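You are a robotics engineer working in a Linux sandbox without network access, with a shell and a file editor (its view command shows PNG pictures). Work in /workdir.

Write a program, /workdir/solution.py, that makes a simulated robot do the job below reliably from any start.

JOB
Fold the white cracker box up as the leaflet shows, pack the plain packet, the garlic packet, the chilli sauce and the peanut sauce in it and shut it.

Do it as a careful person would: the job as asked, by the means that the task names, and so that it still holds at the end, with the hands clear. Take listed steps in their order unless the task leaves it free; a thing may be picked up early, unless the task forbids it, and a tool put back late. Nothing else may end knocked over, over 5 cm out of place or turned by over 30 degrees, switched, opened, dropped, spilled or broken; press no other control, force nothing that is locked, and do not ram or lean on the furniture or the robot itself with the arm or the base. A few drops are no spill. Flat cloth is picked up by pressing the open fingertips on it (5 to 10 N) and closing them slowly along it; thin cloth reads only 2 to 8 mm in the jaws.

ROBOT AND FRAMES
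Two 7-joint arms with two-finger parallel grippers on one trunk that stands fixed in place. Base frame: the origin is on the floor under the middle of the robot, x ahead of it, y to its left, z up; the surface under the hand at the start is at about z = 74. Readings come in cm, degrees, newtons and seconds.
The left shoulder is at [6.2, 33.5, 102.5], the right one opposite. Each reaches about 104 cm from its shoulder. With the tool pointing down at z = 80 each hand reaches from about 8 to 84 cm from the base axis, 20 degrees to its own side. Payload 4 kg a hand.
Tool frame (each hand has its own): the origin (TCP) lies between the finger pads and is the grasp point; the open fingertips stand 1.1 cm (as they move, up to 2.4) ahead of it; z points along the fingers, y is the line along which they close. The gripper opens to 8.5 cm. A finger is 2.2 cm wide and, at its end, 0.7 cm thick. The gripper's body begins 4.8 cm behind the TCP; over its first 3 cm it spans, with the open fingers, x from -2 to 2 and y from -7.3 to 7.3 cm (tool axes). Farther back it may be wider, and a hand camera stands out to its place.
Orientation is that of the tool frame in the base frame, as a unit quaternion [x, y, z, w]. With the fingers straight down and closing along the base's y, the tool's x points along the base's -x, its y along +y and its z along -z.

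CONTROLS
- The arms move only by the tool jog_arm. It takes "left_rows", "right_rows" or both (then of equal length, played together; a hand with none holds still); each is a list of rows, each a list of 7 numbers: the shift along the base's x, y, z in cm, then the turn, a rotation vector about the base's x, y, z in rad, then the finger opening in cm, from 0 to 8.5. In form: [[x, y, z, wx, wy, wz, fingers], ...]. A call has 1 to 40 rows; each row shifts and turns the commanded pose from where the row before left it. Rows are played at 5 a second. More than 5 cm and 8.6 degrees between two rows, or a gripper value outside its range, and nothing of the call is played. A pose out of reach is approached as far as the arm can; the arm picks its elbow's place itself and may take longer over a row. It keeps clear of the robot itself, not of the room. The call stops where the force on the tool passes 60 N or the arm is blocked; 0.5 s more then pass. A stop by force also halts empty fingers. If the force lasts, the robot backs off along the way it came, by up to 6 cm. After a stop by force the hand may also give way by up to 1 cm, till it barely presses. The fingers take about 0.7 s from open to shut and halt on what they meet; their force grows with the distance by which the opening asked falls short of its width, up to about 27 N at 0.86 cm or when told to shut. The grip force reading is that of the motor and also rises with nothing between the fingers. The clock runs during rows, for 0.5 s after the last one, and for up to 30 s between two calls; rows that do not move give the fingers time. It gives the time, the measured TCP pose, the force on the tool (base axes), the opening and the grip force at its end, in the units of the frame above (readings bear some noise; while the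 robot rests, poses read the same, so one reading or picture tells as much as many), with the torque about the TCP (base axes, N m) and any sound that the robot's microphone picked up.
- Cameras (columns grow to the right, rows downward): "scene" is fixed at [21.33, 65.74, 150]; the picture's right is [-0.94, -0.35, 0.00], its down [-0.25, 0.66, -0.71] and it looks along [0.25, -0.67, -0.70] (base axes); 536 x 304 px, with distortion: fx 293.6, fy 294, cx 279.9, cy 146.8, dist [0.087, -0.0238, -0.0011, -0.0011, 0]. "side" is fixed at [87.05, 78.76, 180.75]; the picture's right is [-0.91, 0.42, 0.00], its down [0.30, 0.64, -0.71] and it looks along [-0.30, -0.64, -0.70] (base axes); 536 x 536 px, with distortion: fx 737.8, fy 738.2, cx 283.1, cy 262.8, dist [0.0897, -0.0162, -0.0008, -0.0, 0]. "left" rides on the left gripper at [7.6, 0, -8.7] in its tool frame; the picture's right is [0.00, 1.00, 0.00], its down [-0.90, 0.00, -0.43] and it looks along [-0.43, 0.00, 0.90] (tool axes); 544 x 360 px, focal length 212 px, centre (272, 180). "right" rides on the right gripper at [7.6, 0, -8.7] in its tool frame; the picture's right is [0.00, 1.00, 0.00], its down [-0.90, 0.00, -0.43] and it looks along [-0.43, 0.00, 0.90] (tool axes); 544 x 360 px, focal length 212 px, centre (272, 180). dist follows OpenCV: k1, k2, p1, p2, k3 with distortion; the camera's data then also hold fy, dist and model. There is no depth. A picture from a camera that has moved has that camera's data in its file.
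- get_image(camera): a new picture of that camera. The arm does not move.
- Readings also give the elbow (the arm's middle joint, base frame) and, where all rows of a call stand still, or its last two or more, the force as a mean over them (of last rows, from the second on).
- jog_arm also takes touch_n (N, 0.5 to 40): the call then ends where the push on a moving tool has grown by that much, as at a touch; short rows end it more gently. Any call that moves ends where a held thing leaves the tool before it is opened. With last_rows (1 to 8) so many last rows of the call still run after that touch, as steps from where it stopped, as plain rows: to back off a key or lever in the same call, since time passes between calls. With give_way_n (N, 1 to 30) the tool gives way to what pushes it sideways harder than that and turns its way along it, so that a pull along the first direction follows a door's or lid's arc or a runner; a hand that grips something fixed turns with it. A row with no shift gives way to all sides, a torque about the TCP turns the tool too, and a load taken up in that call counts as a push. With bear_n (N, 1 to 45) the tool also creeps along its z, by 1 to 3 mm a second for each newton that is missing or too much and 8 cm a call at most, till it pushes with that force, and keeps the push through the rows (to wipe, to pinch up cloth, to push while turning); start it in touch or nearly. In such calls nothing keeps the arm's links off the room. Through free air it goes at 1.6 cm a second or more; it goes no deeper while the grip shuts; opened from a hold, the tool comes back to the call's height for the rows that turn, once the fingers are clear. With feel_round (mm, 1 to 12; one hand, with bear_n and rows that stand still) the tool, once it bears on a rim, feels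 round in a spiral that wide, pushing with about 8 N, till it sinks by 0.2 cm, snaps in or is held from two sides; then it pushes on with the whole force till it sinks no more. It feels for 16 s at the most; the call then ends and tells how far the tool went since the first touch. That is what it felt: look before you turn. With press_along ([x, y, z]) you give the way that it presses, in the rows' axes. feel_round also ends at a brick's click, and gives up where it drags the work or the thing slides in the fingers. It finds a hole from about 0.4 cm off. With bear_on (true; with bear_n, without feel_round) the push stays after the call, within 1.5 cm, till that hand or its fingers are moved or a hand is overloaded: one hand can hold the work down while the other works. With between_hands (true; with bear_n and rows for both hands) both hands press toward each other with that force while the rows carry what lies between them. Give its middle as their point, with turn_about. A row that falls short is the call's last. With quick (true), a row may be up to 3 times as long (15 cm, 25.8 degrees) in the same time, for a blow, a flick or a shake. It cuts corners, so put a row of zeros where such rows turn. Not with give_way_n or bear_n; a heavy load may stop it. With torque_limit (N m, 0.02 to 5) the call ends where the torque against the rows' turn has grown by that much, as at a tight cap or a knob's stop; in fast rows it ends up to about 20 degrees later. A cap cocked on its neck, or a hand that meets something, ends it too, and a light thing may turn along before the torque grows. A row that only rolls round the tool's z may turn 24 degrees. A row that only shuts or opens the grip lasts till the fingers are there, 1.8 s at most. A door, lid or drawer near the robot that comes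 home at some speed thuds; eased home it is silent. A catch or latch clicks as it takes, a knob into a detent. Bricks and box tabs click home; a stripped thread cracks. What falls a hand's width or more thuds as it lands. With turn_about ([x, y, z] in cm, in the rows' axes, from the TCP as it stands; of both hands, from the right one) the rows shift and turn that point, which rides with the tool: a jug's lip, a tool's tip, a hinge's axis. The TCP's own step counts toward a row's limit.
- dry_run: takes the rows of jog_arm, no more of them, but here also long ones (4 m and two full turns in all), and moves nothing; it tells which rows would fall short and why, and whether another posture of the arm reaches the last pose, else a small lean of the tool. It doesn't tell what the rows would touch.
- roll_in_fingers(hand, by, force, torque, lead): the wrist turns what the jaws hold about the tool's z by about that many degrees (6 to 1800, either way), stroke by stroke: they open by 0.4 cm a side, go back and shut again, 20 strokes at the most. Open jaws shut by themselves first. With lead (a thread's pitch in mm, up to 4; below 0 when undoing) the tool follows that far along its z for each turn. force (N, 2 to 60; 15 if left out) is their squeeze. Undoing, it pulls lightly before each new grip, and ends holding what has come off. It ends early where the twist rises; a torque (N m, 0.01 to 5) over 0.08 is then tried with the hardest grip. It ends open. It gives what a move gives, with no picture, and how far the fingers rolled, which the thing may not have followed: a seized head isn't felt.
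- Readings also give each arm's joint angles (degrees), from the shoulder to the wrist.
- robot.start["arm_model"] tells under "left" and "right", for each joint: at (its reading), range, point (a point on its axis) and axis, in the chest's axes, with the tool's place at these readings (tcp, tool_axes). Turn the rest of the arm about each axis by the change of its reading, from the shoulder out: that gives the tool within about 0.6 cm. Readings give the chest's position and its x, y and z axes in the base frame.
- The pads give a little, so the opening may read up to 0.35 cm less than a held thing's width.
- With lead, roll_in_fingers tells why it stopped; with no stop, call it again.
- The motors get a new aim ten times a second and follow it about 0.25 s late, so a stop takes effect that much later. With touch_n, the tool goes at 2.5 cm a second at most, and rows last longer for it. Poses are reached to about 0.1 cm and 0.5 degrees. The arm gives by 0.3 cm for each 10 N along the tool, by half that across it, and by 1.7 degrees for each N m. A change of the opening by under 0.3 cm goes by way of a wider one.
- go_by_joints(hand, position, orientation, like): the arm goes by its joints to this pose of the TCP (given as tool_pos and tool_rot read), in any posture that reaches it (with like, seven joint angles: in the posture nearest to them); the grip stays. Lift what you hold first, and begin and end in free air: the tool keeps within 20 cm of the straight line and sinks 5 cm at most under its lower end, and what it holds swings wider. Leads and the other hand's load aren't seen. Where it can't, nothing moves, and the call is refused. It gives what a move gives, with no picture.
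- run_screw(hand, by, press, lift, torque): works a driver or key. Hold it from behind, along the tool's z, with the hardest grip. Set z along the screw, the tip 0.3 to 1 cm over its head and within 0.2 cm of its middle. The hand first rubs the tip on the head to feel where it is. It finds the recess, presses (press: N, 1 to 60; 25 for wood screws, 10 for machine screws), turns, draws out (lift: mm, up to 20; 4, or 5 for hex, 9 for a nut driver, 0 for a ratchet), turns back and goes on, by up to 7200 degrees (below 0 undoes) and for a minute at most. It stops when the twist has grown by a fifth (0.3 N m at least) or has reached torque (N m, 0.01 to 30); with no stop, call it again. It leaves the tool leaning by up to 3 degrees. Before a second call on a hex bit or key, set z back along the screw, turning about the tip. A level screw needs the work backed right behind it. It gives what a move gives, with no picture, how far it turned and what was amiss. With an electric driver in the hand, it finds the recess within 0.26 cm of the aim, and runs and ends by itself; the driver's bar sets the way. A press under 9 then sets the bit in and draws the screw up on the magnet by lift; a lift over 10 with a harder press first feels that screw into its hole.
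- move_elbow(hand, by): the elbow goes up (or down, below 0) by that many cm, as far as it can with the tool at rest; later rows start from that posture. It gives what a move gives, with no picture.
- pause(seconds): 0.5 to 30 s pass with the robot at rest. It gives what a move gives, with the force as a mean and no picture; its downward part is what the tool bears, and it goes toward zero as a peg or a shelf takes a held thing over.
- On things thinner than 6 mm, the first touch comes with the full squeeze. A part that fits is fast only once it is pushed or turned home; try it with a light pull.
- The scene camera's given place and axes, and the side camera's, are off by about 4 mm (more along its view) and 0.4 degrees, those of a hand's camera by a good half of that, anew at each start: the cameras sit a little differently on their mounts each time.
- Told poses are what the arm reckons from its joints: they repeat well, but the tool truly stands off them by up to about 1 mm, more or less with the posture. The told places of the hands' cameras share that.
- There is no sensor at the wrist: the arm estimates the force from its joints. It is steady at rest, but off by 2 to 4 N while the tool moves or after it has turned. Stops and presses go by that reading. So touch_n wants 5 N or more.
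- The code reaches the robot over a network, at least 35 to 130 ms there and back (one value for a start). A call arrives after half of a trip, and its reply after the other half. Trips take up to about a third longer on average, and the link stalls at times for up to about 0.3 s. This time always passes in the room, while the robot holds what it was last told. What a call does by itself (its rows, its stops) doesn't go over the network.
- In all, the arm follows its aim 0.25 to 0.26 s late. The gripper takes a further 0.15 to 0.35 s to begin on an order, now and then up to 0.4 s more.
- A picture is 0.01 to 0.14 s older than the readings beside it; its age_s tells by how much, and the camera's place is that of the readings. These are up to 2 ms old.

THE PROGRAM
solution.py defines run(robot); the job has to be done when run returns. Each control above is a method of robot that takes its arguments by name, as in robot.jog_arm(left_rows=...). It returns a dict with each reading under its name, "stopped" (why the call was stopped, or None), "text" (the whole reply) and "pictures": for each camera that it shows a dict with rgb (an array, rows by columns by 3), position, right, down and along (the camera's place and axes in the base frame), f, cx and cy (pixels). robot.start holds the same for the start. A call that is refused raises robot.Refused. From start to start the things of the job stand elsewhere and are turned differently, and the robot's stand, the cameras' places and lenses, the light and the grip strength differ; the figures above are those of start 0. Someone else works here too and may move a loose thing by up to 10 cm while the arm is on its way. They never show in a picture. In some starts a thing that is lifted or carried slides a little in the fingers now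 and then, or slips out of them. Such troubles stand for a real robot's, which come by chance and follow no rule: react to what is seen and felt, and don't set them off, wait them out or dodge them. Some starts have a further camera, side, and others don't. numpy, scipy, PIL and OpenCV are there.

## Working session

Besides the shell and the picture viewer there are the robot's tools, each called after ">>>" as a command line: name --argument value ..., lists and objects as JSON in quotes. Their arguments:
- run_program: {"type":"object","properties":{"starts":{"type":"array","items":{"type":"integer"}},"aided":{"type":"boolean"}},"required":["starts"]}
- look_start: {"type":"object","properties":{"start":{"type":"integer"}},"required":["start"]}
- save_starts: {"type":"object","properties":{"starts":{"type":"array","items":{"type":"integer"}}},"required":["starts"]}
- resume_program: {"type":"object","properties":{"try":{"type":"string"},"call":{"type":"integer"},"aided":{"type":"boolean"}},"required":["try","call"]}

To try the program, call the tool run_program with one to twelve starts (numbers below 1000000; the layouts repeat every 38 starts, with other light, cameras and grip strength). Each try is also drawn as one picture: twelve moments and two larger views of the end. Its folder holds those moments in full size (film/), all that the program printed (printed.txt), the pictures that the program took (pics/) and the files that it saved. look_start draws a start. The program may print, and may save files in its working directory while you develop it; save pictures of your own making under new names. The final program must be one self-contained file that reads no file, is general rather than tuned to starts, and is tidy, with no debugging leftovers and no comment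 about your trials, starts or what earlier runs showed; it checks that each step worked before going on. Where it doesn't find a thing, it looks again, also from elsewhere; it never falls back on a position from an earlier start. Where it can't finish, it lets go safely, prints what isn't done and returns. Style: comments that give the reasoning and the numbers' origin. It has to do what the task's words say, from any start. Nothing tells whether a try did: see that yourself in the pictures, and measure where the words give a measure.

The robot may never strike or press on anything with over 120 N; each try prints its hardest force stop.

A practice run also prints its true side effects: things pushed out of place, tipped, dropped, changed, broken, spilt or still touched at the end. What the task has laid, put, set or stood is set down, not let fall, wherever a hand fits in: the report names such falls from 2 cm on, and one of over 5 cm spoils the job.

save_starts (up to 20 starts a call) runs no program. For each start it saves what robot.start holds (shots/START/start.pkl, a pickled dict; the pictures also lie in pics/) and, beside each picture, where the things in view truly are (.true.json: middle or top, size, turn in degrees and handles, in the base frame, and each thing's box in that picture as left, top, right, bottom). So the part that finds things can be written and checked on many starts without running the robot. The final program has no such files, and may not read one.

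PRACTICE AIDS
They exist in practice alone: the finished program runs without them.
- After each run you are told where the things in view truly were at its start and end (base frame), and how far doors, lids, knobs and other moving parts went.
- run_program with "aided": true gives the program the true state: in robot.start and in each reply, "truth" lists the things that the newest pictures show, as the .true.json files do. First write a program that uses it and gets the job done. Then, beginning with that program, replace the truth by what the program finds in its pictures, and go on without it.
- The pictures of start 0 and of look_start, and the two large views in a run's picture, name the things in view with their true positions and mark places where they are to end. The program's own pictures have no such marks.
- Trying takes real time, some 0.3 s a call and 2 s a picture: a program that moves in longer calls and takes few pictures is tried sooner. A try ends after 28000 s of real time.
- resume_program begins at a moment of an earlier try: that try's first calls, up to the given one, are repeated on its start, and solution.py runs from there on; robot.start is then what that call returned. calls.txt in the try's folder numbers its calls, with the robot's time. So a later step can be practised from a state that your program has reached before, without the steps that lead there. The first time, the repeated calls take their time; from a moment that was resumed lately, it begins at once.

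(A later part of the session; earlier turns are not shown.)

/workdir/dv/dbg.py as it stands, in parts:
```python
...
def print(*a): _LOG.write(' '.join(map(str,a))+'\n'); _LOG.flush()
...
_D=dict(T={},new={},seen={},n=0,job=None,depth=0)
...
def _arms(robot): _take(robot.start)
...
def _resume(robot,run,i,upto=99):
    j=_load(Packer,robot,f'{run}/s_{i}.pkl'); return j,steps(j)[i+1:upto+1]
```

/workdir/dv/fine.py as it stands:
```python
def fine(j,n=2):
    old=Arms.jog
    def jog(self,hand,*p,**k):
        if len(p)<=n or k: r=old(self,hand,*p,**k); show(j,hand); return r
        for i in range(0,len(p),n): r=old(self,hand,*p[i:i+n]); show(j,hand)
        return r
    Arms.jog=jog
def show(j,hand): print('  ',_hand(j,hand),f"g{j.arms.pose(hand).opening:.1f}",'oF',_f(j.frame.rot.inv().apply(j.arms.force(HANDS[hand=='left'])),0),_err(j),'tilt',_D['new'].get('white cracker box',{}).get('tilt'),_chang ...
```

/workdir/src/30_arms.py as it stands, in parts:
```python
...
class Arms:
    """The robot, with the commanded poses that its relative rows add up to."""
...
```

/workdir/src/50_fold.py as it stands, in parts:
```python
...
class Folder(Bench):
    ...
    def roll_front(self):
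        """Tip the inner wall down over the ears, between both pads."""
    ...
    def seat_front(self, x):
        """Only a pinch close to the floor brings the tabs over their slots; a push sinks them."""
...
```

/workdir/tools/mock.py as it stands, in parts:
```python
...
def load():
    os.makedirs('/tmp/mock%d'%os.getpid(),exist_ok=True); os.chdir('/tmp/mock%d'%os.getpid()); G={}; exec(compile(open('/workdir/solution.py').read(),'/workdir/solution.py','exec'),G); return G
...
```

```bash
cd /workdir && sed -n '/== 7 /,/^213/p' runs/067_start32/log.txt | cut -c1-170; echo; for d in runs/06[57]*; do echo -n "$(basename $d): "; grep -h "lift_front\|tip_front\|roll_front" $d/log.txt | head -3 | sed 's/^[0-9]* //; s/_front//' | tr '\n' '|'; grep -A1 lift_front $d/log.txt | tail -1 | cut -d' ' -f4- ; done | cut -c1-260
```

```text
122 == 7 fold_ear t=251 e(0.1,0.2,-0.2) 
128 pin l(0.0,2.8,0.7) F(-3,9,42) 
129 look r e(0.1,0.1,0.0) 110/146  
136 lift_front e(0.1,0.2,0.0) FW=4 WT=45 IW=14
141 look r e(0.1,0.2,0.0) 108/131 FW~37 FW=35 WT=24 IW=1
141 == 8 raise_front t=289 e(0.1,0.2,0.0) 
144 tip_front e(0.1,0.2,0.0) LFE=93 RFE=93 FW=89 WT=76 IW=9
148 roll_front e(0.1,0.2,0.0) LS=90 RS=90 WT=98 IW=58
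  TEXT 160 stopped in row 3 (left hand): the force on the tool passed its limit at 62 N (the readings are from after the  -4,0,-0 6,1,-1
160 FAIL 9 e(0.4,1.3,-0.3) LFE=89 RFE=99 FW=76 WT=5 IW=115 BW=11
Could not roll the front wall over and lock it: a move of the right hand ended early: stopped in row 3 (left hand): the force on the tool passed its limit at 62 N (the re
168 look l e(0.1,0.2,-1.0) 37/109  RFE=88 FW=52 WT=26 IW=69 BW=2
172 pin l(0.0,2.9,0.8) F(-3,1,41) 
173 look r e(0.1,2.7,0.4) 71/130  
178 pin l(0.0,2.9,0.7) F(-4,3,40) 
179 look r e(0.1,2.7,0.1) 73/138  
182 tip_front e(0.1,2.7,0.1) FW=31 WT=37 IW=73
186 roll_front e(0.1,2.7,0.1) FW=39 IW=69
191 FAIL 9 e(0.1,2.7,0.1) WT=30 IW=63
Could not roll the front wall over and lock it: the fingers missed the inner wall.
197 look l e(0.1,0.2,-0.3) 41/103  
200 pin l(0.1,3.0,0.7) F(-5,2,39) 
201 look r e(0.0,0.7,0.1) 83/134  
204 tip_front e(0.0,0.7,0.1) LFE=85 RFE=85 FW=16 IW=67
208 roll_front e(0.0,0.7,0.1) FW=19 WT=37
213 FAIL 9 e(0.0,0.7,0.1) WT=28 IW=59

065_start10: lift e(0.2,-0.0,0.0) FW=6 WT=43 IW=15|tip e(0.2,-0.2,0.3) LFE=98 RFE=98 FW=91 WT=72 IW=10|roll e(0.2,-0.2,0.3) LS=91 RS=91 LFE=90 RFE=90 WT=98 IW=58|e(0.2,-0.2,-0.0) 113/133 FW~36 FW=34 WT=22 IW=1
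065_start12: lift e(-0.2,0.1,-0.1) FW=5 WT=46 IW=14|tip e(-0.2,-0.0,0.2) LFE=93 RFE=93 FW=88 WT=76 IW=9|roll e(-0.2,-0.0,0.2) LS=90 RS=90 LFE=90 RFE=90 WT=98 IW=57|e(-0.2,-0.0,-0.1) 98/132 FW~38 FW=35 WT=24 IW=1
065_start14: lift e(-0.0,0.1,0.0) FW=3 WT=49 IW=14|tip e(-0.0,-0.0,-0.1) LS=88 RS=88 LFE=90 RFE=91 FW=89 WT=78 IW=9|roll e(-0.0,-0.0,-0.1) WT=98 IW=57|e(-0.0,-0.0,-0.1) 99/131 FW~36 FW=34 WT=23 IW=1
065_start17: lift e(0.1,0.1,-0.0) FW=4 WT=50 IW=14|tip e(0.1,0.2,-0.1) LFE=94 RFE=94 FW=89 WT=75 IW=9|roll e(0.1,0.2,-0.1) LS=90 RS=90 LFE=91 RFE=91 WT=98 IW=57|e(0.1,0.2,-0.1) 112/132 FW~37 FW=34 WT=24
065_start18: lift e(-0.1,-0.1,0.2) FW=5 WT=43 IW=15|tip e(-0.0,-0.2,-0.3) LFE=90 RFE=90 FW=88 WT=77 IW=9|roll e(-0.0,-0.2,-0.3) LS=90 RS=90 WT=97 IW=61|e(-0.0,-0.2,0.0) 101/133 FW~35 FW=33 WT=22 IW=1
065_start20: lift e(-0.0,-0.2,0.0) FW=7 WT=38 IW=15|tip e(-0.1,-0.2,0.4) LFE=92 RFE=92 FW=88 WT=75 IW=9|roll e(-0.1,-0.2,0.1) LS=90 RS=90 WT=98 IW=55|e(-0.1,-0.3,0.4) 96/132 FW~35 FW=33 WT=22 IW=1
065_start22: lift e(0.0,0.2,-0.1) FW=4 WT=46 IW=14|tip e(0.1,0.2,-0.2) LFE=97 RFE=97 FW=90 WT=73 IW=11|roll e(0.1,0.2,-0.2) LS=91 RS=91 LFE=91 RFE=91 WT=98 IW=58|e(0.1,0.2,-0.2) 115/131 FW~37 FW=35 WT=23 IW=1
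065_start23: lift e(-0.1,0.3,0.1) FW=4 WT=46 IW=14|tip e(-0.0,0.3,-0.1) RS=88 LFE=92 RFE=93 FW=91 WT=70 IW=7|roll e(-0.0,0.3,-0.1) LS=90 RFE=90 WT=98 IW=58|e(-0.0,0.2,-0.0) 113/133 FW~38 FW=35 WT=24
065_start24: lift e(0.1,0.2,-0.1) FW=4 WT=46 IW=14|tip e(0.1,0.2,-0.1) LFE=93 RFE=94 FW=88 WT=77 IW=10|roll e(0.1,0.2,-0.1) LS=91 RS=91 WT=98 IW=55|e(0.1,0.2,0.2) 114/133 FW~38 FW=36 WT=24 IW=1
065_start25: lift e(-0.0,0.2,0.1) FW=5 WT=42 IW=15|tip e(-0.1,0.2,-0.1) LFE=96 RFE=96 FW=90 WT=75 IW=10|roll e(-0.1,0.2,-0.1) LS=91 RS=91 LFE=92 RFE=92 WT=98 IW=57|e(-0.1,0.2,0.2) 105/133 FW~38 FW=36 WT=23 IW=1
065_start7: lift e(-0.1,0.2,-0.1) FW=6 WT=44 IW=14|tip e(-0.1,0.2,-0.1) LFE=92 RFE=92 FW=90 WT=75 IW=9|roll e(-0.1,0.2,-0.1) LS=90 RS=90 WT=98 IW=57|e(-0.1,0.2,0.1) 114/135 FW~37 FW=36 WT=21 IW=1
065_start9: lift e(0.2,0.2,0.1) FW=6 WT=43 IW=15|tip e(0.2,0.2,0.1) LFE=95 RFE=96 FW=91 WT=69 IW=10|roll e(0.2,0.2,0.1) LS=90 RS=90 LFE=90 RFE=90 WT=98 IW=54|e(0.2,0.2,-0.2) 90/131 FW~35 FW=34 WT=23 IW=1
067_start26: lift e(-0.1,0.4,0.0) FW=6 WT=43 IW=14|tip e(-0.1,0.4,0.1) LS=88 RS=88 LFE=91 RFE=91 FW=88 WT=78 IW=9|roll e(-0.1,0.4,0.1) WT=97 IW=59|e(-0.1,0.4,-0.2) 111/134 FW~38 FW=35 WT=24 IW=1
067_start27: lift e(0.2,0.1,-0.0) FW=5 WT=48 IW=14|tip e(0.2,0.1,-0.0) LFE=90 RFE=91 FW=88 WT=77 IW=9|roll e(0.2,0.1,0.3) LS=90 RS=90 FW=90 WT=98 IW=58|e(0.2,0.1,-0.0) 107/132 FW~37 FW=34 WT=24 IW=1
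067_start28: lift e(0.2,0.2,0.2) FW=5 WT=46 IW=14|tip e(0.2,0.2,0.2) LFE=93 RFE=93 FW=88 WT=77 IW=9|roll e(0.2,0.2,0.2) LS=91 RS=91 FW=91 WT=98 IW=55|e(0.2,0.1,-0.1) 119/134 FW~38 FW=35 WT=24 IW=1
067_start29: lift e(0.0,0.1,-0.2) FW=5 WT=46 IW=14|tip e(-0.1,0.1,-0.1) LFE=96 RFE=96 FW=90 WT=75 IW=10|roll e(-0.1,0.1,-0.3) LS=90 RS=90 LFE=90 RFE=90 WT=98 IW=58|e(-0.1,-0.0,-0.1) 115/133 FW~38 FW=36 WT=22 IW=1
067_start30: lift e(0.2,-0.0,0.0) FW=4 WT=42 IW=15|tip e(0.1,-0.2,-0.1) LFE=95 RFE=95 FW=89 WT=75 IW=9|roll e(0.1,-0.2,-0.1) LS=90 RS=90 LFE=90 RFE=90 WT=98 IW=59|e(0.1,-0.2,0.2) 115/133 FW~35 FW=34 WT=22 IW=1
067_start31: lift e(-0.0,-0.1,-0.2) FW=4 WT=47 IW=15|tip e(-0.0,-0.2,-0.0) RS=88 LFE=90 RFE=90 FW=88 WT=75 IW=11|roll e(-0.0,-0.2,-0.3) LS=90 RS=90 FW=90 WT=98 IW=58|e(-0.0,-0.3,-0.0) 122/133 FW~37 FW=33 WT=23 IW=3
067_start32: lift e(0.1,0.2,0.0) FW=4 WT=45 IW=14|tip e(0.1,0.2,0.0) LFE=93 RFE=93 FW=89 WT=76 IW=9|roll e(0.1,0.2,0.0) LS=90 RS=90 WT=98 IW=58|e(0.1,0.2,0.0) 108/131 FW~37 FW=35 WT=24 IW=1
067_start34: lift e(-0.0,-0.2,0.3) FW=4 WT=48 IW=14|tip e(-0.0,0.0,0.0) LFE=93 RFE=94 FW=89 WT=74 IW=9|roll e(-0.0,0.0,0.0) LS=90 RS=90 LFE=90 RFE=90 WT=97 IW=61|e(-0.0,-0.1,0.0) 98/133 FW~34 FW=33 WT=23 IW=1
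067_start35: lift e(0.1,-0.1,-0.3) FW=4 WT=48 IW=14|tip e(0.1,-0.1,-0.1) LFE=95 RFE=95 FW=89 WT=76 IW=9|roll e(0.1,-0.1,-0.3) LS=90 RS=90 LFE=90 RFE=90 WT=98 IW=60|e(0.2,-0.1,-0.1) 114/133 FW~37 FW=34 WT=24 IW=1
067_start36: lift e(0.2,0.1,-0.1) FW=3 WT=46 IW=15|tip e(0.2,-0.0,0.0) LFE=96 RFE=96 FW=90 WT=73 IW=12|roll e(0.2,-0.0,0.0) LS=90 RS=90 LFE=90 RFE=90 WT=98 IW=58|e(0.2,-0.0,-0.3) 105/127 FW~37 FW=34 WT=23 IW=3
067_start37: lift e(0.1,0.1,0.0) FW=6 WT=41 IW=15|tip e(0.2,-0.1,-0.1) LFE=95 RFE=95 FW=89 WT=76 IW=10|roll e(0.2,0.0,-0.1) LS=90 RS=90 LFE=90 RFE=90 WT=98 IW=58|e(0.2,-0.1,-0.1) 115/131 FW~36 FW=34 WT=22 IW=1
067_start6: lift e(0.2,0.0,0.4) FW=6 WT=45 IW=14|tip e(0.2,0.1,0.1) LFE=98 RFE=98 FW=91 WT=71 IW=13|roll e(0.2,0.1,0.1) LS=90 RS=90 LFE=91 RFE=92 WT=97 IW=59|e(0.2,0.0,0.1) 113/132 FW~36 FW=35 WT=22 IW=1
```

```bash
cd /workdir && sed -n '141,162p' runs/067_start32/calls.txt | tr '\n' ';'; cat > dv/e1.py <<'E'
def run(robot):
    _arms(robot); j,st=_resume(robot,'067_start32',8); _D['n']=148
    oj=Arms.jog
    def fake(self,hand,*p,**k): self.aim[hand]=p[-1]
    Arms.jog=fake; j.roll_front(); Arms.jog=oj
    fine(j,1)
    try: j.seat_front(0)
    except Trouble as e: print(str(e)[:80])
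    print(j.arms.state['right_grip_force'],j.arms.heard)
E
./build fine.py e1.py
```

```text
141 289.2 s get_image;142 293.6 s jog_arm;143 297.0 s jog_arm;144 298.8 s jog_arm;145 300.4 s jog_arm;146 302.0 s jog_arm;147 303.2 s jog_arm;148 305.3 s jog_arm;149 308.4 s jog_arm;150 310.1 s jog_arm;151 312.1 s jog_arm;152 314.1 s jog_arm;153 316.6 s jog_arm;154 318.6 s jog_arm;155 320.6 s jog_arm;156 322.6 s jog_arm;157 324.6 s jog_arm;158 326.5 s jog_arm;159 328.3 s jog_arm;160 329.6 s jog_arm;161 331.9 s jog_arm;162 334.0 s jog_arm;
```

>>> resume_program --try "067_start32" --call 148 --aided true

```text
start 32: the program ran to its end; ended at 323 s after 9 calls; force stops 0; side effects: order box is still touched; picture: runs/068_start32/film.png
truly, at the start (base frame, cm): white cracker box middle [52.8, -9.6, 74.1], turned -17.0 degrees; plain packet middle [38.8, -36.3, 75.7], turned -11.0 degrees; white cracker box inside top [52.8, -9.5, 74.3], turned -17.0 degrees; garlic packet middle [49.6, -39.2, 75.7], turned -83.0 degrees; chilli sauce middle [67.3, -33.2, 75.7], turned -55.0 degrees; peanut sauce middle [61.1, -42.1, 75.7], turned -126.0 degrees; white cracker box left side middle [41.2, -6.1, 74.1], turned to 0.0 degrees (shut 90.0, open 0.0); white cracker box left back ear middle [44.4, 4.0, 74.1], turned to 0.0 degrees (shut 90.0, open 0.0); white cracker box left front ear middle [38.1, -16.3, 74.1], turned to 0.0 degrees (shut 90.0, open 0.0); white cracker box back wall middle [55.9, 0.5, 74.1], turned to 0.0 degrees (shut 90.0, open 0.0); white cracker box front wall middle [49.6, -19.7, 74.1], turned to -0.0 degrees (shut 90.0, open 0.0); white cracker box left lid wing middle [48.4, 13.6, 74.1], turned to 0.0 degrees (shut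 90.0, open 0.0); white cracker box inner wall middle [48.0, -24.9, 74.2], turned to 0.0 degrees (shut 90.0, open 0.0); white cracker box wall top middle [48.8, -22.3, 74.2], turned to -0.0 degrees (shut 90.0, open 0.0); white cracker box lid middle [58.9, 10.1, 74.1], turned to -0.0 degrees (shut 90.0, open 0.0); white cracker box right side middle [64.3, -13.2, 74.1], turned to 0.0 degrees (shut 90.0, open 0.0)
truly, at the end (base frame, cm): white cracker box middle [43.5, -1.0, 74.1], turned -4.0 degrees; plain packet middle [38.8, -36.3, 75.7], turned -11.0 degrees; white cracker box inside top [43.5, -0.8, 74.3], turned -4.0 degrees; garlic packet middle [49.6, -39.2, 75.7], turned -83.0 degrees; chilli sauce middle [67.3, -33.2, 75.7], turned -55.0 degrees; peanut sauce middle [61.1, -42.1, 75.7], turned -126.0 degrees; white cracker box wall top middle [42.9, -8.8, 78.9], turned to 93.9 degrees (shut 90.0, open 0.0); white cracker box back wall middle [44.3, 9.6, 74.1], turned to 0.3 degrees (shut 90.0, open 0.0); white cracker box inner wall middle [43.0, -8.4, 76.5], turned to 85.2 degrees (shut 90.0, open 0.0); white cracker box front wall middle [42.9, -9.1, 76.6], turned to 89.4 degrees (shut 90.0, open 0.0); white cracker box right back ear middle [51.0, 6.5, 76.5], turned to 86.5 degrees (shut 90.0, open 0.0); white cracker box left back ear middle [37.2, 7.5, 76.5], turned to 87.6 degrees (shut 90.0, open 0.0); white cracker box left front ear middle [36.2, -8.3, 76.5], turned to 89.6 degrees (shut 90.0, open 0.0); white cracker box right front ear middle [49.6, -9.3, 76.5], turned to 89.6 degrees (shut 90.0, open 0.0); white cracker box right side middle [53.1, -1.7, 76.6], turned to 90.3 degrees (shut 90.0, open 0.0); white cracker box left side middle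 [33.9, -0.3, 76.6], turned to 90.3 degrees (shut 90.0, open 0.0)
truly, parts that move: white cracker box left side turns from 90 (shut) to 0 (open) degrees: 0 at the start, 0 to 161.3 on the way, 90.3 at the end; white cracker box left back ear turns from 90 (shut) to 0 (open) degrees: 0 at the start, -78.9 to 150.2 on the way, 87.6 at the end; white cracker box left front ear turns from 90 (shut) to 0 (open) degrees: 0 at the start, -78.9 to 145.5 on the way, 89.6 at the end; white cracker box back wall turns from 90 (shut) to 0 (open) degrees: 0 at the start, 0 to 0.3 on the way, 0.3 at the end; white cracker box front wall turns from 90 (shut) to 0 (open) degrees: -0 at the start, -0 to 90.7 on the way, 89.4 at the end; white cracker box left lid wing turns from 90 (shut) to 0 (open) degrees: 0 at the start, 0 to 0.1 on the way, 0.1 at the end; white cracker box inner wall turns from 90 (shut) to 0 (open) degrees: 0 at the start, 0 to 110.2 on the way, 85.2 at the end; white cracker box wall top turns from 90 (shut) to 0 (open) degrees: -0 at the start, -0 to 98.4 on the way, 93.9 at the end
```

```bash
cd /workdir && cat runs/068_start32/log.txt | cut -c1-170; grep -h "pick g" runs/06[57]*/log.txt | awk '{print $4}' | sort | uniq -c | tr '\n' ' '; for d in runs/06[57]*; do a=$(grep -m1 roll_front $d/log.txt | cut -d' ' -f1); b=$(grep -m1 seat_front $d/log.txt | cut -d' ' -f1); echo -n "$(basename $d | cut -c10-):$((b-a-8))/$(grep -m1 'pick g' $d/log.txt | cut -d' ' -f4) "; done
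```

```text
148 roll_front e(0.1,0.2,0.0) LS=90 RS=90 LFE=91 RFE=91 LBE=88 RBE=86 FW=91 WT=98 IW=58
   r(0.1,-6.9,0.6) F(7,-2,-1) g3.5 oF -3,9,41 e(0.1,0.2,0.0) tilt 0 IW=51
   r(0.0,-7.4,0.5) F(8,-1,-3) g2.5 oF -3,9,41 e(0.1,0.2,0.0) tilt 0 WT=93 IW=67
   r(0.0,-7.7,0.5) F(7,-1,-3) g1.8 oF -3,9,41 e(0.1,0.2,0.0) tilt 0 WT=77 IW=92
   r(0.0,-8.1,0.6) F(7,-5,0) g0.9 oF -3,9,41 e(0.1,0.2,0.0) tilt 0 WT=70 IW=110
   r(0.0,-8.1,0.7) F(6,0,-3) g3.0 oF -3,8,41 e(0.1,0.3,0.3) tilt 0 WT=77 IW=102
   r(0.0,-7.6,9.1) F(5,1,-3) g3.0 oF -3,8,41 e(0.1,0.3,0.0) tilt 0 
   r(0.0,-7.7,5.8) F(5,0,-4) g0.0 oF -3,8,41 e(0.1,0.3,0.0) tilt 0 
  TEXT 156 heard: click, click
   r(-0.1,-7.6,4.9) F(-2,-2,31) g0.0 oF -2,8,40 e(0.1,0.3,0.0) tilt 0 WT=94 IW=85
   r(-0.0,-7.6,7.3) F(7,3,-4) g0.0 oF -3,8,41 e(0.1,0.3,0.0) tilt 0 
157 seat_front e(0.1,0.3,0.0) 
21.8 heard: click, click
      1 17N       3 18N       2 19N       1 20N       6 21N      11 22N       9 23N       9 24N       1 25N       1 26N       2 27N       5 28N       2 29N       8 30N      11 31N       4 32N       3 33N       1 34N       3 35N       1 36N       3 37N       2 38N       2 40N       4 42N 10:0/28N 12:2/31N 14:0/22N 17:0/24N 18:0/32N 20:0/40N 22:0/30N 23:2/22N 24:0/30N 25:2/21N 7:0/36N 9:1/22N 26:0/31N 27:0/38N 28:0/28N 29:0/23N 30:0/27N 31:0/35N 32:-156/ 34:0/30N 35:1/22N 36:0/21N 37:0/23N 6:0/37N 
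```

```bash
cd /workdir && python3 - <<'E'
import glob,re,os,pickle,numpy as np
for d in sorted(glob.glob('runs/06[57]*')):
    L=open(d+'/log.txt').read(); n=int(re.search(r'(\d+) roll_front',L)[1])
    T={int(l.split()[0]):float(l.split()[1]) for l in open(d+'/calls.txt') if l[0].isdigit()}
    k=int(re.search(r'(\d+) == 8',L)[1]); r=pickle.load(open(d+'/v%03d_right.pkl'%k,'rb'))
    print(d[9:].ljust(8),np.round([T[i+1]-T[i] for i in range(n-7,n+4)],1),np.round(r['frame']),np.round(r['joints']['right']))
E
ls runs/067_start32/film | head -20; cat runs/068_start32/calls.txt | tail -10 | tr '\n' ';'
```

```text
start10  [4.1 3.4 1.7 1.4 1.8 1.2 1.1 1.8 1.6 2.  2.4] [47. -4.  2.] [ 14.  22.   0.  97.   0.  61. -12.]
start12  [4.2 3.4 1.7 1.9 1.2 1.1 1.2 1.8 1.2 2.  1.2] [49. -9.  4.] [ 6. 24.  1. 94. -0. 62. -2.]
start14  [4.2 3.3 1.7 1.6 1.1 1.2 1.2 1.1 1.2 2.  1.7] [50.  3. -1.] [ 21.  27.   1.  89.  -0.  64. -21.]
start17  [4.2 3.3 2.2 1.  1.4 1.1 1.2 1.2 1.7 2.8 2.4] [50.  4. -1.] [ 23.  27.   1.  89.   0.  64. -23.]
start18  [4.2 3.4 1.5 1.7 1.2 1.7 1.9 1.2 1.2 2.  1.8] [40. -3. -9.] [ 39.   9.  23. 116.  -4.  56. -23.]
start20  [4.6 3.4 1.8 1.6 1.1 1.7 1.2 1.2 1.8 2.  2.4] [ 42.  -6. -13.] [ 24.   9.  12. 115.  -2.  56. -24.]
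start22  [4.2 3.4 1.7 1.  1.3 2.  1.2 1.2 2.  2.5 2.7] [ 52.   6. -16.] [ 27.  26.   0.  91.   0.  64. -44.]
start23  [4.  3.4 1.7 1.  1.2 1.3 1.6 1.2 1.1 1.5 1.2] [40.  3.  9.] [ 25.  19.  -1. 102.  -0.  59. -17.]
start24  [4.2 3.4 1.7 1.  1.2 1.2 1.2 1.7 1.7 1.9 2.4] [47. -0. -4.] [ 20.  21.   1.  99.  -1.  60. -22.]
start25  [4.3 3.3 1.7 1.  1.3 1.2 2.  1.1 1.7 2.  1.9] [50.  1. -4.] [ 20.  25.   1.  92.  -0.  63. -24.]
start7   [4.1 3.5 1.7 1.5 1.2 1.2 1.2 1.2 1.7 2.  2.8] [45. -5. -0.] [ 32.  18.  25. 104.  -9.  60.  -4.]
start9   [4.2 3.4 1.9 0.9 2.1 1.2 1.2 1.2 1.7 2.  2.9] [46. -2. -0.] [ 16.  20.   0. 101.  -0.  60. -16.]
start26  [4.5 3.4 1.7 1.5 1.2 1.2 1.3 1.1 1.7 2.  2.4] [45. -8. -0.] [ 10.  17.   2. 104.  -1.  59.  -8.]
start27  [4.5 3.4 1.8 1.8 1.5 1.2 1.2 1.8 1.9 2.  2.9] [46. -1.  4.] [ 18.  22.   0.  96.  -0.  61. -13.]
start28  [4.3 3.4 1.7 1.5 1.1 1.2 1.2 1.1 1.7 2.5 2.6] [47.  1.  4.] [ 20.  24.   1.  94.  -1.  62. -15.]
start29  [4.4 3.4 1.8 1.5 1.7 1.6 1.7 1.2 1.2 2.6 1.8] [47.  1.  0.] [ 21.  23.   0.  96.   0.  62. -20.]
start30  [4.4 3.4 1.8 1.5 1.4 1.8 1.9 1.2 1.2 2.  1.8] [43. -2. -4.] [ 28.  16.  12. 106.  -4.  58. -18.]
start31  [4.4 3.4 1.7 1.5 1.2 1.2 1.1 1.2 1.2 2.  1.8] [ 50.   4. -13.] [ 25.  23.   1.  96.  -0.  62. -37.]
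start32  [4.4 3.4 1.8 1.6 1.6 1.2 2.1 3.1 1.7 2.  2. ] [44. -1. -4.] [ 29.  16.  12. 106.  -4.  58. -20.]
start34  [4.3 3.4 1.7 1.6 1.6 1.2 1.2 1.2 1.1 2.  1.9] [50.  2. -1.] [ 20.  26.   0.  90.  -0.  64. -21.]
start35  [4.4 3.5 1.8 1.  1.2 1.2 1.2 2.3 1.7 1.9 2. ] [ 50. -10.  20.] [12. 31. 12. 82. -6. 67. 20.]
start36  [4.6 3.3 1.7 1.4 1.2 1.1 1.8 1.2 1.1 2.5 1.7] [46. -2. -9.] [ 20.  17.   1. 104.  -0.  59. -27.]
start37  [4.4 3.4 1.9 1.6 1.9 1.2 1.1 2.  1.7 2.4 2. ] [42. -3. -8.] [ 41.  13.  27. 112.  -6.  57. -19.]
start6   [4.5 3.3 1.7 1.7 1.2 1.2 1.1 1.2 1.1 2.  2.3] [44. -5. 12.] [22. 22. 12. 97. -5. 61.  4.]
00_0s.png
01_32s.png
02_56s.png
03_81s.png
04_108s.png
05_142s.png
06_179s.png
07_226s.png
08_283s.png
09_352s.png
10_436s.png
11_520s.png
148 305.3 s jog_arm;149 307.3 s jog_arm;150 309.0 s jog_arm;151 310.9 s jog_arm;152 313.4 s jog_arm;153 316.1 s jog_arm;154 317.2 s jog_arm;155 318.8 s jog_arm;156 321.6 s jog_arm;157 322.6 s jog_arm;
```

```bash
cd /workdir && cat build && wc -l src/*.py && ./build && wc -l solution.py && python3 -c "import ast;ast.parse(open('solution.py').read())" && grep -n "truth\|open(" solution.py | head
```

```text
#!/bin/bash
cd /workdir; if [ $# = 0 ]; then cat src/*.py > solution.py; else cat src/*.py dv/dbg.py "${@/#/dv/}" dv/zz.py > solution.py; fi; python3 -m py_compile solution.py
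   71 src/00_head.py
   74 src/10_model.py
  310 src/20_vision.py
   83 src/24_table.py
  110 src/26_goods.py
  224 src/30_arms.py
  293 src/40_bench.py
  346 src/50_fold.py
  231 src/60_pack.py
   41 src/90_run.py
 1783 total
1783 solution.py
```

```bash
cd /workdir && cat src/50_fold.py
```

```text
# ---------------------------------------------------------------------------------------
# Folding, in the leaflet's order.
# ---------------------------------------------------------------------------------------

SPRING_BACK = 0.6   # a crease comes to rest at this share of the angle it was held at for 5 s
BENT_BACK = -42.0   # rest angle of an ear that met the floor while its side was folded over


class Folder(Bench):
    """Whatever is to stand up is first folded far over, and then left to spring back."""

    def lift_edge(self, hand, crease, outward, length, rot, force):
        """Raise a flat panel: a fingertip pushes on its edge, so that it stands up like a strut."""
        arms, start = self.arms, crease + outward * (length + FINGER_HALF + 0.7)
        arms.jog(hand, self.at(start + UP * 9, rot), self.at(start + UP * 0.6, rot))
        arms.jog(hand, self.at(start - UP * 0.05, rot), step=0.4)
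        self.press(hand, force + self.attempt, -outward, still=5)
        foot = self.tip(hand) - outward * length
        arc = [foot + length * (outward * c + UP * s)
               for c, s in map(cs, range(3, 43, 3))]
        self.press(hand, force + self.attempt, -outward, *(self.at(point, rot) for point in arc))
        self.leave(hand, outward * 4.2 + UP)

    def fold_over(self, crease, outward, length, rot, to, radius, force):
        """Go under a raised panel, push it over and keep it there, by a force if one is given."""
        arms = self.arms

        def against_edge(angle):
            c, s = cs(angle)
            return (crease + outward * (length * c + CARD / 2 * s + FINGER_HALF)
                    + UP * np.interp(angle, (40, 88), (0.6, radius)))

        def on_back(angle):
            c, s = cs(angle)
            return (crease + outward * (radius * c + CARD / 2 * s + FINGER_HALF)
                    + UP * (radius * s + CARD / 2 * (1 - c)))
        first = against_edge(0) + outward * 0.4
        path = [first + UP * min(8, self.tip('left')[2] - first[2]), first,
                *map(against_edge, np.arange(25, 91, 9)), *map(on_back, np.linspace(100, to, 8))]
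        arms.jog('left', *(self.at(point, rot) for point in path))
        if force:
            c, s = cs(to)
            self.press('left', force, UP * c - outward * s, still=28)
        else:
            arms.wait(6)
        self.leave('left', UP * 2.5 + outward * 0.6)
        arms.jog('left', self.at(self.tip('left') + UP * 2 + outward * 1.5, rot),
                 self.at(crease + outward * 2 + UP * 7, rot))

    def stand_up(self, name, hold_y, lift_y, fold_y, length, lift, to, radius, force):
        """Fold a side, a wing or the flap. The right hand holds, the left one folds."""
        crease, outward = PANELS[name][1:3]
        rot = upright(-np.abs(outward))
        lift_at, fold_at = crease + EY * lift_y, crease + EY * fold_y
        lookout = vec(lift_at[0] / 4, max(hold_y + 8, lift_at[1] - 3), 20)
        self.release()
        self.station('left', lookout, rot, then=[self.at(lift_at + outward * 7, rot),
                                                 self.at(fold_at - outward * 3, rot)])
        self.hold('right', 0, hold_y, outward)
        if self.attempt:
            self.look('left', name)
        if self.angles.get(name, 0) < 25:
            self.lift_edge('left', lift_at, outward, length, rot, lift)
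        self.fold_over(fold_at, outward, length, rot, to, radius, force)
        ears = [other for other in PANELS if PANELS[other][0] == name]
        expected = {name: SPRING_BACK * to, **dict.fromkeys(ears, BENT_BACK)}
        self.angles.update(expected)
        self.station('left', lookout, rot)
        self.look('left', name)
        if self.angles[name] < 0.72 * expected[name]:
            self.angles.update(dict.fromkeys(ears, 0.0))
            raise Trouble('the panel does not stand up')

    def fold_side(self, s):
        self.stand_up(('side', s), hold_y=-2, lift_y=0, fold_y=4, length=SIDE_LEN, lift=21,
                      to=160, radius=3.8, force=25)

    def fold_wing(self, s):
        self.stand_up(('wing', s), hold_y=15, lift_y=19, fold_y=24.5, length=WING_LEN, lift=21,
                      to=167, radius=3.2, force=12)
        # Seen from above, a change of this angle looks just like a shift of the box.
        self.angles['wing', s] = SPRING_BACK * 167
        self.springy.remove(('wing', s))

    def fold_flap(self):
        """The flap must rest a little short of square: its spring is what keeps the lid shut."""
        self.stand_up('flap', hold_y=14.5, lift_y=0, fold_y=0, length=FLAP_LEN, lift=23,
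                      to=146, radius=3.2, force=None)

    def place_for_walls(self):
        """The near side is the handle to bring the far side and the front within easy reach."""
        spots = [(16.5, 0, 3), (16.5, 4, 3), (0, -20.5, 2.5), (21, -10, 1.5)]
        spots += [(s * 16.3, y, 2.2) for s in (NEAR, FAR) for y in (-10, 10)]
        reaches = [('left', 17, 0), ('left', 16.5, 10), ('left', -16.5, 10), ('left', 0, 19),
                   ('right', 16.5, -10), ('right', -16.5, -10), ('right', 0, -27)]
        self.drag('left', vec(-SIDE_X, 3, 2), -EY, self.best_place(spots, reaches, 51))

    def place_for_lid(self):
        """The box slides into the room that its front has left, away from the racks."""
        spots = [(s * 15.5, y, 3) for s in (NEAR, FAR) for y in (19, 24.5)]
        spots += [(x, 39, 3) for x in (-7, 0, 7)] + [(0, -11, 2)]
        spots += [(s * 9, y, 3.5) for s in (NEAR, FAR) for y in (-8, 0)]
        reaches = [('left', 16, 19), ('left', -16, 21), ('left', -9, 34), ('right', 6, 4)]
        self.drag('right', vec(0, -7.8, 2), EX, self.best_place(spots, reaches, 44))

    def fold_ear(self, end, s):
        """Sweep an ear round its upright crease, 3.6 from it and low, where the side is stiff.

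        The front ears go only so far that they still lie against the front wall afterwards.
        """
        name = end + ' ear', s
        hand, rot, to = ('left', upright(-EX), 155) if end == 'back' else ('right', upright(EX), 145)
        arms, outward, endward = self.arms, EX * s, EY * SIDE_OF[hand]
        crease = outward * SIDE_X + endward * EAR_Y
        lookout = endward * (9 - self.attempt) + outward * (3 + self.attempt) + UP * 20

        def on_back(angle):
            # The ear's tip passes over a slot in the floor: there the finger rises and, by
            # friction, takes it up.
            c, s = cs(angle)
            along, inner = endward * c - outward * s, -endward * s - outward * c
            return (crease + 3.6 * along - inner * (CARD / 2 + np.abs(inner) @ (FINGER_HALF, 0.9, 0))
                    + UP * np.interp(angle, (50, 112, 140), (1.0, 2.8, 1.3)))
        if s == NEAR or self.attempt:
            self.release()
            self.station(hand, lookout, rot,
                         then=[self.at(endward * 10 + EX * x, rot) for x in (-16, 16)])
            self.hold(OTHER[hand], 0, -3 * SIDE_OF[hand])
        # Folding the side over has bent the ear outwards, so the finger starts far out.
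        first, last = crease + outward * 6.6 + endward * 2.2 + UP, on_back(to)
        path = [first + UP * 7.8, first, *map(on_back, np.linspace(-30, to, 12))]
        arms.jog(hand, *(self.at(point, rot) for point in path))
        arms.wait(4.5)
        held = arms.force(hand)
        arms.jog(hand, self.at(last - outward * 1.5 + UP, rot),
                 self.at(last - outward * 2 + UP * 7.5, rot), still=3)
        self.angles[name] = SPRING_BACK * to
        if np.hypot(*(held - arms.force(hand))[:2]) > 11:   # a free ear pushes back with about 2
            raise Trouble('the ear has caught on something')
        self.station(hand, lookout, rot)
        if (ear_angle(self.look(hand), self.frame, self.angles, name) or 0) < 65:
            raise Trouble('the ear is not in')

    def lift_front(self, rot):
        """Lift the front by its edge, so that the outer one of its two top creases gives.

        That crease has to give first, or the inner wall would later come down on the ears. It
        bears only a little more than the inner one, and only while the push is light and flat:
        so the finger takes hold with 17 N, and its path lets that sink to 10 as the edge rises.
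        """
        arms, inward = self.arms, self.frame.rot.apply(EY)
        start = EY * (TABS_Y - FINGER_HALF - 0.7)
        arms.jog('right', self.at(start + UP * 9, rot), self.at(start + UP * 0.6, rot))
        # The tip presses on the table: unless it is as low as the card's lower face, it rides off.
        arms.jog('right', self.at(start - UP * 0.25, rot), step=0.4, still=2)
        idle, shift = arms.force('right'), 1.3
        for _ in range(3):
            arms.jog('right', arms.aim['right'].moved(inward * shift), step=0.4, still=2)
            lack = 17 + (arms.force('right') - idle) @ inward
            shift = min(lack / STIFFNESS[1], 1.0)
            if abs(lack) < 1.5:
                break
        foot = arms.aim['right']
        path = (0, 1.2), (0.1, 2.2), (0.22, 3.2), (0.5, 4.2), (1.2, 4.9), (2, 5.2)
        arms.jog('right', *(foot.moved(inward * y + UP * z) for y, z in path), step=0.35, still=5)

    def raise_front(self):
        """With the edge still on it, the finger slides under the front and takes it upright."""
        rot = upright(EY)

        def under(y, z, lean):
            return self.at((0, y, z), turn(EX, lean) * rot, offset=EX * FINGER_HALF)
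        self.station('right', (0, -12, 20), upright(EX))
        self.hold('left', 0, 3, -EY)
        self.station('right', (0, -14, 18), rot, then=[under(-19, 1, 0), under(-15, 1, 20)])
        self.lift_front(rot)
        path = [under(-14.9, 4.2, 8), under(-14.4, 3.7, 18)]
        for angle in (38, 46, 54, 62, 70, 80, 90, 98):
            (c, s), radius = cs(angle), np.interp(angle, (40, 60), (7.2, 7.8))
            path.append(under(FRONT_Y - radius * c, CARD / 2 + radius * s,
                              np.interp(angle, (40, 90), (20, 0))))
        self.arms.jog('right', *path, under(-12, 8.5, 0), under(-16, 10, 0))
        self.angles.update(front=38, top=20)
        self.station('right', (0, -19, 19), upright(EX),
                     then=[self.finger(-17, 5), self.finger(-4, 5, 32), self.finger(-5, 1)])
        self.look('right', 'front')
        if self.angles['front'] < 22:
            self.angles['top'] = 0
            raise Trouble('the front wall did not come up')

    def finger(self, y, z, lean=0.0, opening=0.0, back=0.0, x=0.0):
        """The right hand across the front wall, with the inner finger's pad or back at a point."""
        return self.at((x, y, z), turn(EX, lean) * upright(EX), opening, -EY * (opening / 2 + back))

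    def tip_front(self):
        """Push the front upright and on, till the inner wall lies level under the fingertips."""
        finger = self.finger
        arc = [(FRONT_Y - 7.8 * c, CARD / 2 + 7.8 * s)
               for c, s in map(cs, (45, 55, 65, 75, 85, 95, 102))]
        self.arms.jog('right', *(finger(y, z, back=FINGER_BACK) for y, z in (
            (-19, 11), (-17, 5.6), *arc, (-5.5, 7.6), (-4.5, 7.0), (-3.8, 6.3), (-3.5, 5.7))))
        # The inner finger stays on the inner wall. The other one has to be out beyond the front
        # wall, however late the gripper is, before the hand leans and takes it down.
        self.arms.jog('right', *(finger(-4.2, 5.8, 0, opening) for opening in np.arange(1, 12) / 2),
                      still=3)
        self.arms.jog('right', finger(-4.2, 5.7, 8, 5.6), finger(-4.1, 5.6, 16, 5.6),
                      finger(-4, 5.4, 24, 5.4))

    def catch_front(self):
        """A front that has sprung back is bent like a hook: the open hand goes round it."""
        def behind_wall(y, z, lean):
            return self.finger(*(vec(y, z) + 8.5 * vec(*cs(lean))), lean, 8.5)
        self.arms.jog('right', behind_wall(-12.8, 11, 10), still=4)
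        self.arms.jog('right', behind_wall(-12.8, 2.2, 10), behind_wall(-8.5, 2.6, 10),
                      behind_wall(-8.3, 3.4, 30), step=1.0)
        self.arms.jog('right', self.finger(-3.6, 6.3, 32, 5.6), step=0.4, still=3)

    def roll_front(self):
        """Tip the inner wall down over the ears, between both pads."""
        def pinching(angle):
            (c, s), radius = cs(angle), np.interp(angle, (40, 90), (3.3, 2.9))
            inner = vec(-7.3 + radius * c + CARD / 2 * s, 4.9 - radius * s + CARD / 2 * c)
            span = inner - (-8.0, min(2.3, inner[1]))
            return self.finger(*inner, np.degrees(np.arctan2(span[1], span[0])), np.hypot(*span))
        self.arms.jog('right', self.finger(-4, 5.1, 32, 5.1), still=1)
        for angles in ((8, 16, 24), (32, 40, 48), (56, 64, 72)):
            self.arms.jog('right', *map(pinching, angles))

    def seat_front(self, x):
        """Only a pinch close to the floor brings the tabs over their slots; a push sinks them."""
        arms, finger, rot = self.arms, self.finger, upright(EX)
        arms.jog('right', finger(-5, 1.8, 0, 3.3, x=x), finger(-5, 0.6, 0, 3.3, x=x), still=1)
        arms.jog('right', finger(-6.2, 0.55, 0, 2.1, x=x), still=2)
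        # The tabs scrape over the floor till the creases have crept; a pull upwards eases them.
        for y, z in zip([-7.7] * 5 + [-8, -8.3, -8.3], [0.5, 0.5, 0.6, 0.75] + [0.9] * 4):
            arms.jog('right', finger(y, z, x=x), still=6)
            layers = arms.pose('right').opening / CARD
            if layers < 3.8:
                break
        arms.jog('right', arms.aim['right'].moved(opening=3), still=3)
        arms.jog('right', arms.aim['right'].moved(UP * 8.5))
        if layers < 2:
            raise Trouble('the fingers missed the inner wall')
        self.angles.update(front=50, top=56, inner=45)  # should it spring back
        if layers > 5:
            raise Trouble('the inner wall has jammed')
        arms.jog('right', self.at((x, -7.7, 8), rot), self.at((x, -7.7, 5.8), rot), still=3)
        self.press('right', 30, DOWN, still=10)
        self.leave('right', UP * 4)

    def lock_front(self):
        """Roll the front wall over the ears till both its tabs have clicked into the floor."""
        arms = self.arms
        if self.attempt:
            self.station('right', (0, -19, 19), upright(EX))
            self.hold('left', 0, 3)
        else:
            arms.heard = ''
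        if 'click' not in arms.heard:
            self.catch_front() if self.angles.get('inner') else self.tip_front()
            self.roll_front()
            self.seat_front(0)
        for x in (-TAB_X, TAB_X):
            if arms.heard.count('click') == 1:
                arms.jog('right', self.finger(-4.5, 8, 0, 5, x=x), self.finger(-4.5, 3, 0, 5, x=x))
                self.seat_front(x)
        if arms.heard.count('click') < 2:
            raise Trouble('the tabs did not click into their slots')
        locked = ['front', 'top', 'inner'] + [(name, s) for s in (NEAR, FAR)
                                              for name in ('side', 'front ear')]
        self.angles.update(dict.fromkeys(locked, 90.0))
        self.springy -= set(locked)
        self.release()

    def raise_lid(self):
        """Bring the back wall up, with the lid, by the near wing; the front wall is held down."""
        arms, rot = self.arms, leaning('right', 28)

        def grip(angle, opening):
            # The pads keep the wing's inward lean. The wrist cannot follow the whole swing, so
            # the wing turns a little between them.
            along = turn(EX, angle) * turn(EY, 9) * turn(EX, -0.3 * angle - 24) * upright(-EY)
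            return self.at((-8.75, *lid_point(angle, 0, 7.5, 2.9)), along, opening, DOWN)
        self.release()
        self.station('left', (-4, 24, 18), turn(EX, -24) * upright(-EY),
                     then=[grip(0, 0), grip(70, 0)])
        self.station('right', (2, -12, 18), rot)
        self.look('right')
        self.pin('right', 30 * DOWN, self.at((3, -7.9, WALL_TOP + 0.4), rot, offset=EX * FINGER_HALF))
        self.look('left')
        first = self.angles.get('back', 0)
        arms.jog('left', grip(first, 2.5).moved(UP * 6), grip(first, 2.5))
        arms.jog('left', grip(first, 0), still=3)
        arms.jog('left', *(grip(angle, 0) for angle in np.linspace(first, 70, 13)[1:]))
        arms.wait(5)
        arms.jog('left', grip(70, 2.5), still=3)
        arms.jog('left', arms.aim['left'].moved(arms.aim['left'].rot.apply(DOWN) * 5 + UP * 3))
        self.angles['back'] = 24     # where the wall, with the lid on it, comes to rest
        self.release()
        self.station('left', (-2, 16, 28), upright(-EY))
        self.look('left', 'back')
        if self.angles['back'] < 15:
            raise Trouble('the back wall did not come up')

    def shut(self):
        """The left fingers push the lid up from behind and then down from above."""
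        arms, rot, guide = self.arms, leaning('left', 25), leaning('right', 8)
        back = self.angles['back']

        def pushing(angle):
            return self.at((0, *lid_point(angle, 0, 12.5, -CARD / 2)), rot,
                           offset=-EX * FINGER_HALF)

        def closing(angle):
            return self.at((0, *lid_point(90, angle, 10, -CARD / 2)), rot,
                           offset=EX * np.interp(angle, (60, 70), (-FINGER_HALF, FINGER_HALF)))
        self.station('left', (-2, 27, 26), rot, then=[pushing(30), closing(90)])
        self.station('right', (0, -10, 22), guide)
        self.look('right')
        # The finger that holds the front wall down stands a little proud of its inner face, so
        # that the flap slides down it into the box.
        self.pin('right', 25 * DOWN,
                 self.at((0, -7.15, WALL_TOP + 0.65), guide, offset=-EX * FINGER_HALF))
        end = vec(0, *lid_point(back - 5, 0, FLAP_Y - LID_Y))
        arms.jog('left', self.at(end + (0, 3, 6), rot), self.at(end + (0, 2.5, -1.5), rot),
                 *map(pushing, np.linspace(back - 10, 90, 9)))
        for angles in ((8, 16, 24, 32, 40, 48, 56), (60, 64, 68, 72, 76, 80)):
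            arms.jog('left', *map(closing, angles))
        self.holding = None
        self.leave('right', UP * 2.5 - EY * 0.5)
        self.leave('right', UP * 3 - EY * 6)
        arms.jog('left', *map(closing, (83, 86, 88, 90, 92)))
        self.press('left', 20, DOWN, still=5)
        arms.wait(5)
        self.leave('left', UP * 3)
        self.angles.update(back=88, lid=92)
        self.springy -= {'back', 'flap'}
        self.park('left')
        # Only from the side does a gaping lid stand out against the table.
        self.station('right', (-13, -4, 18), upright(-EY))
        arms.wait(5)
        self.look('right', 'lid')
        if self.angles['lid'] < 85:
            raise Trouble('the lid has sprung open')
```

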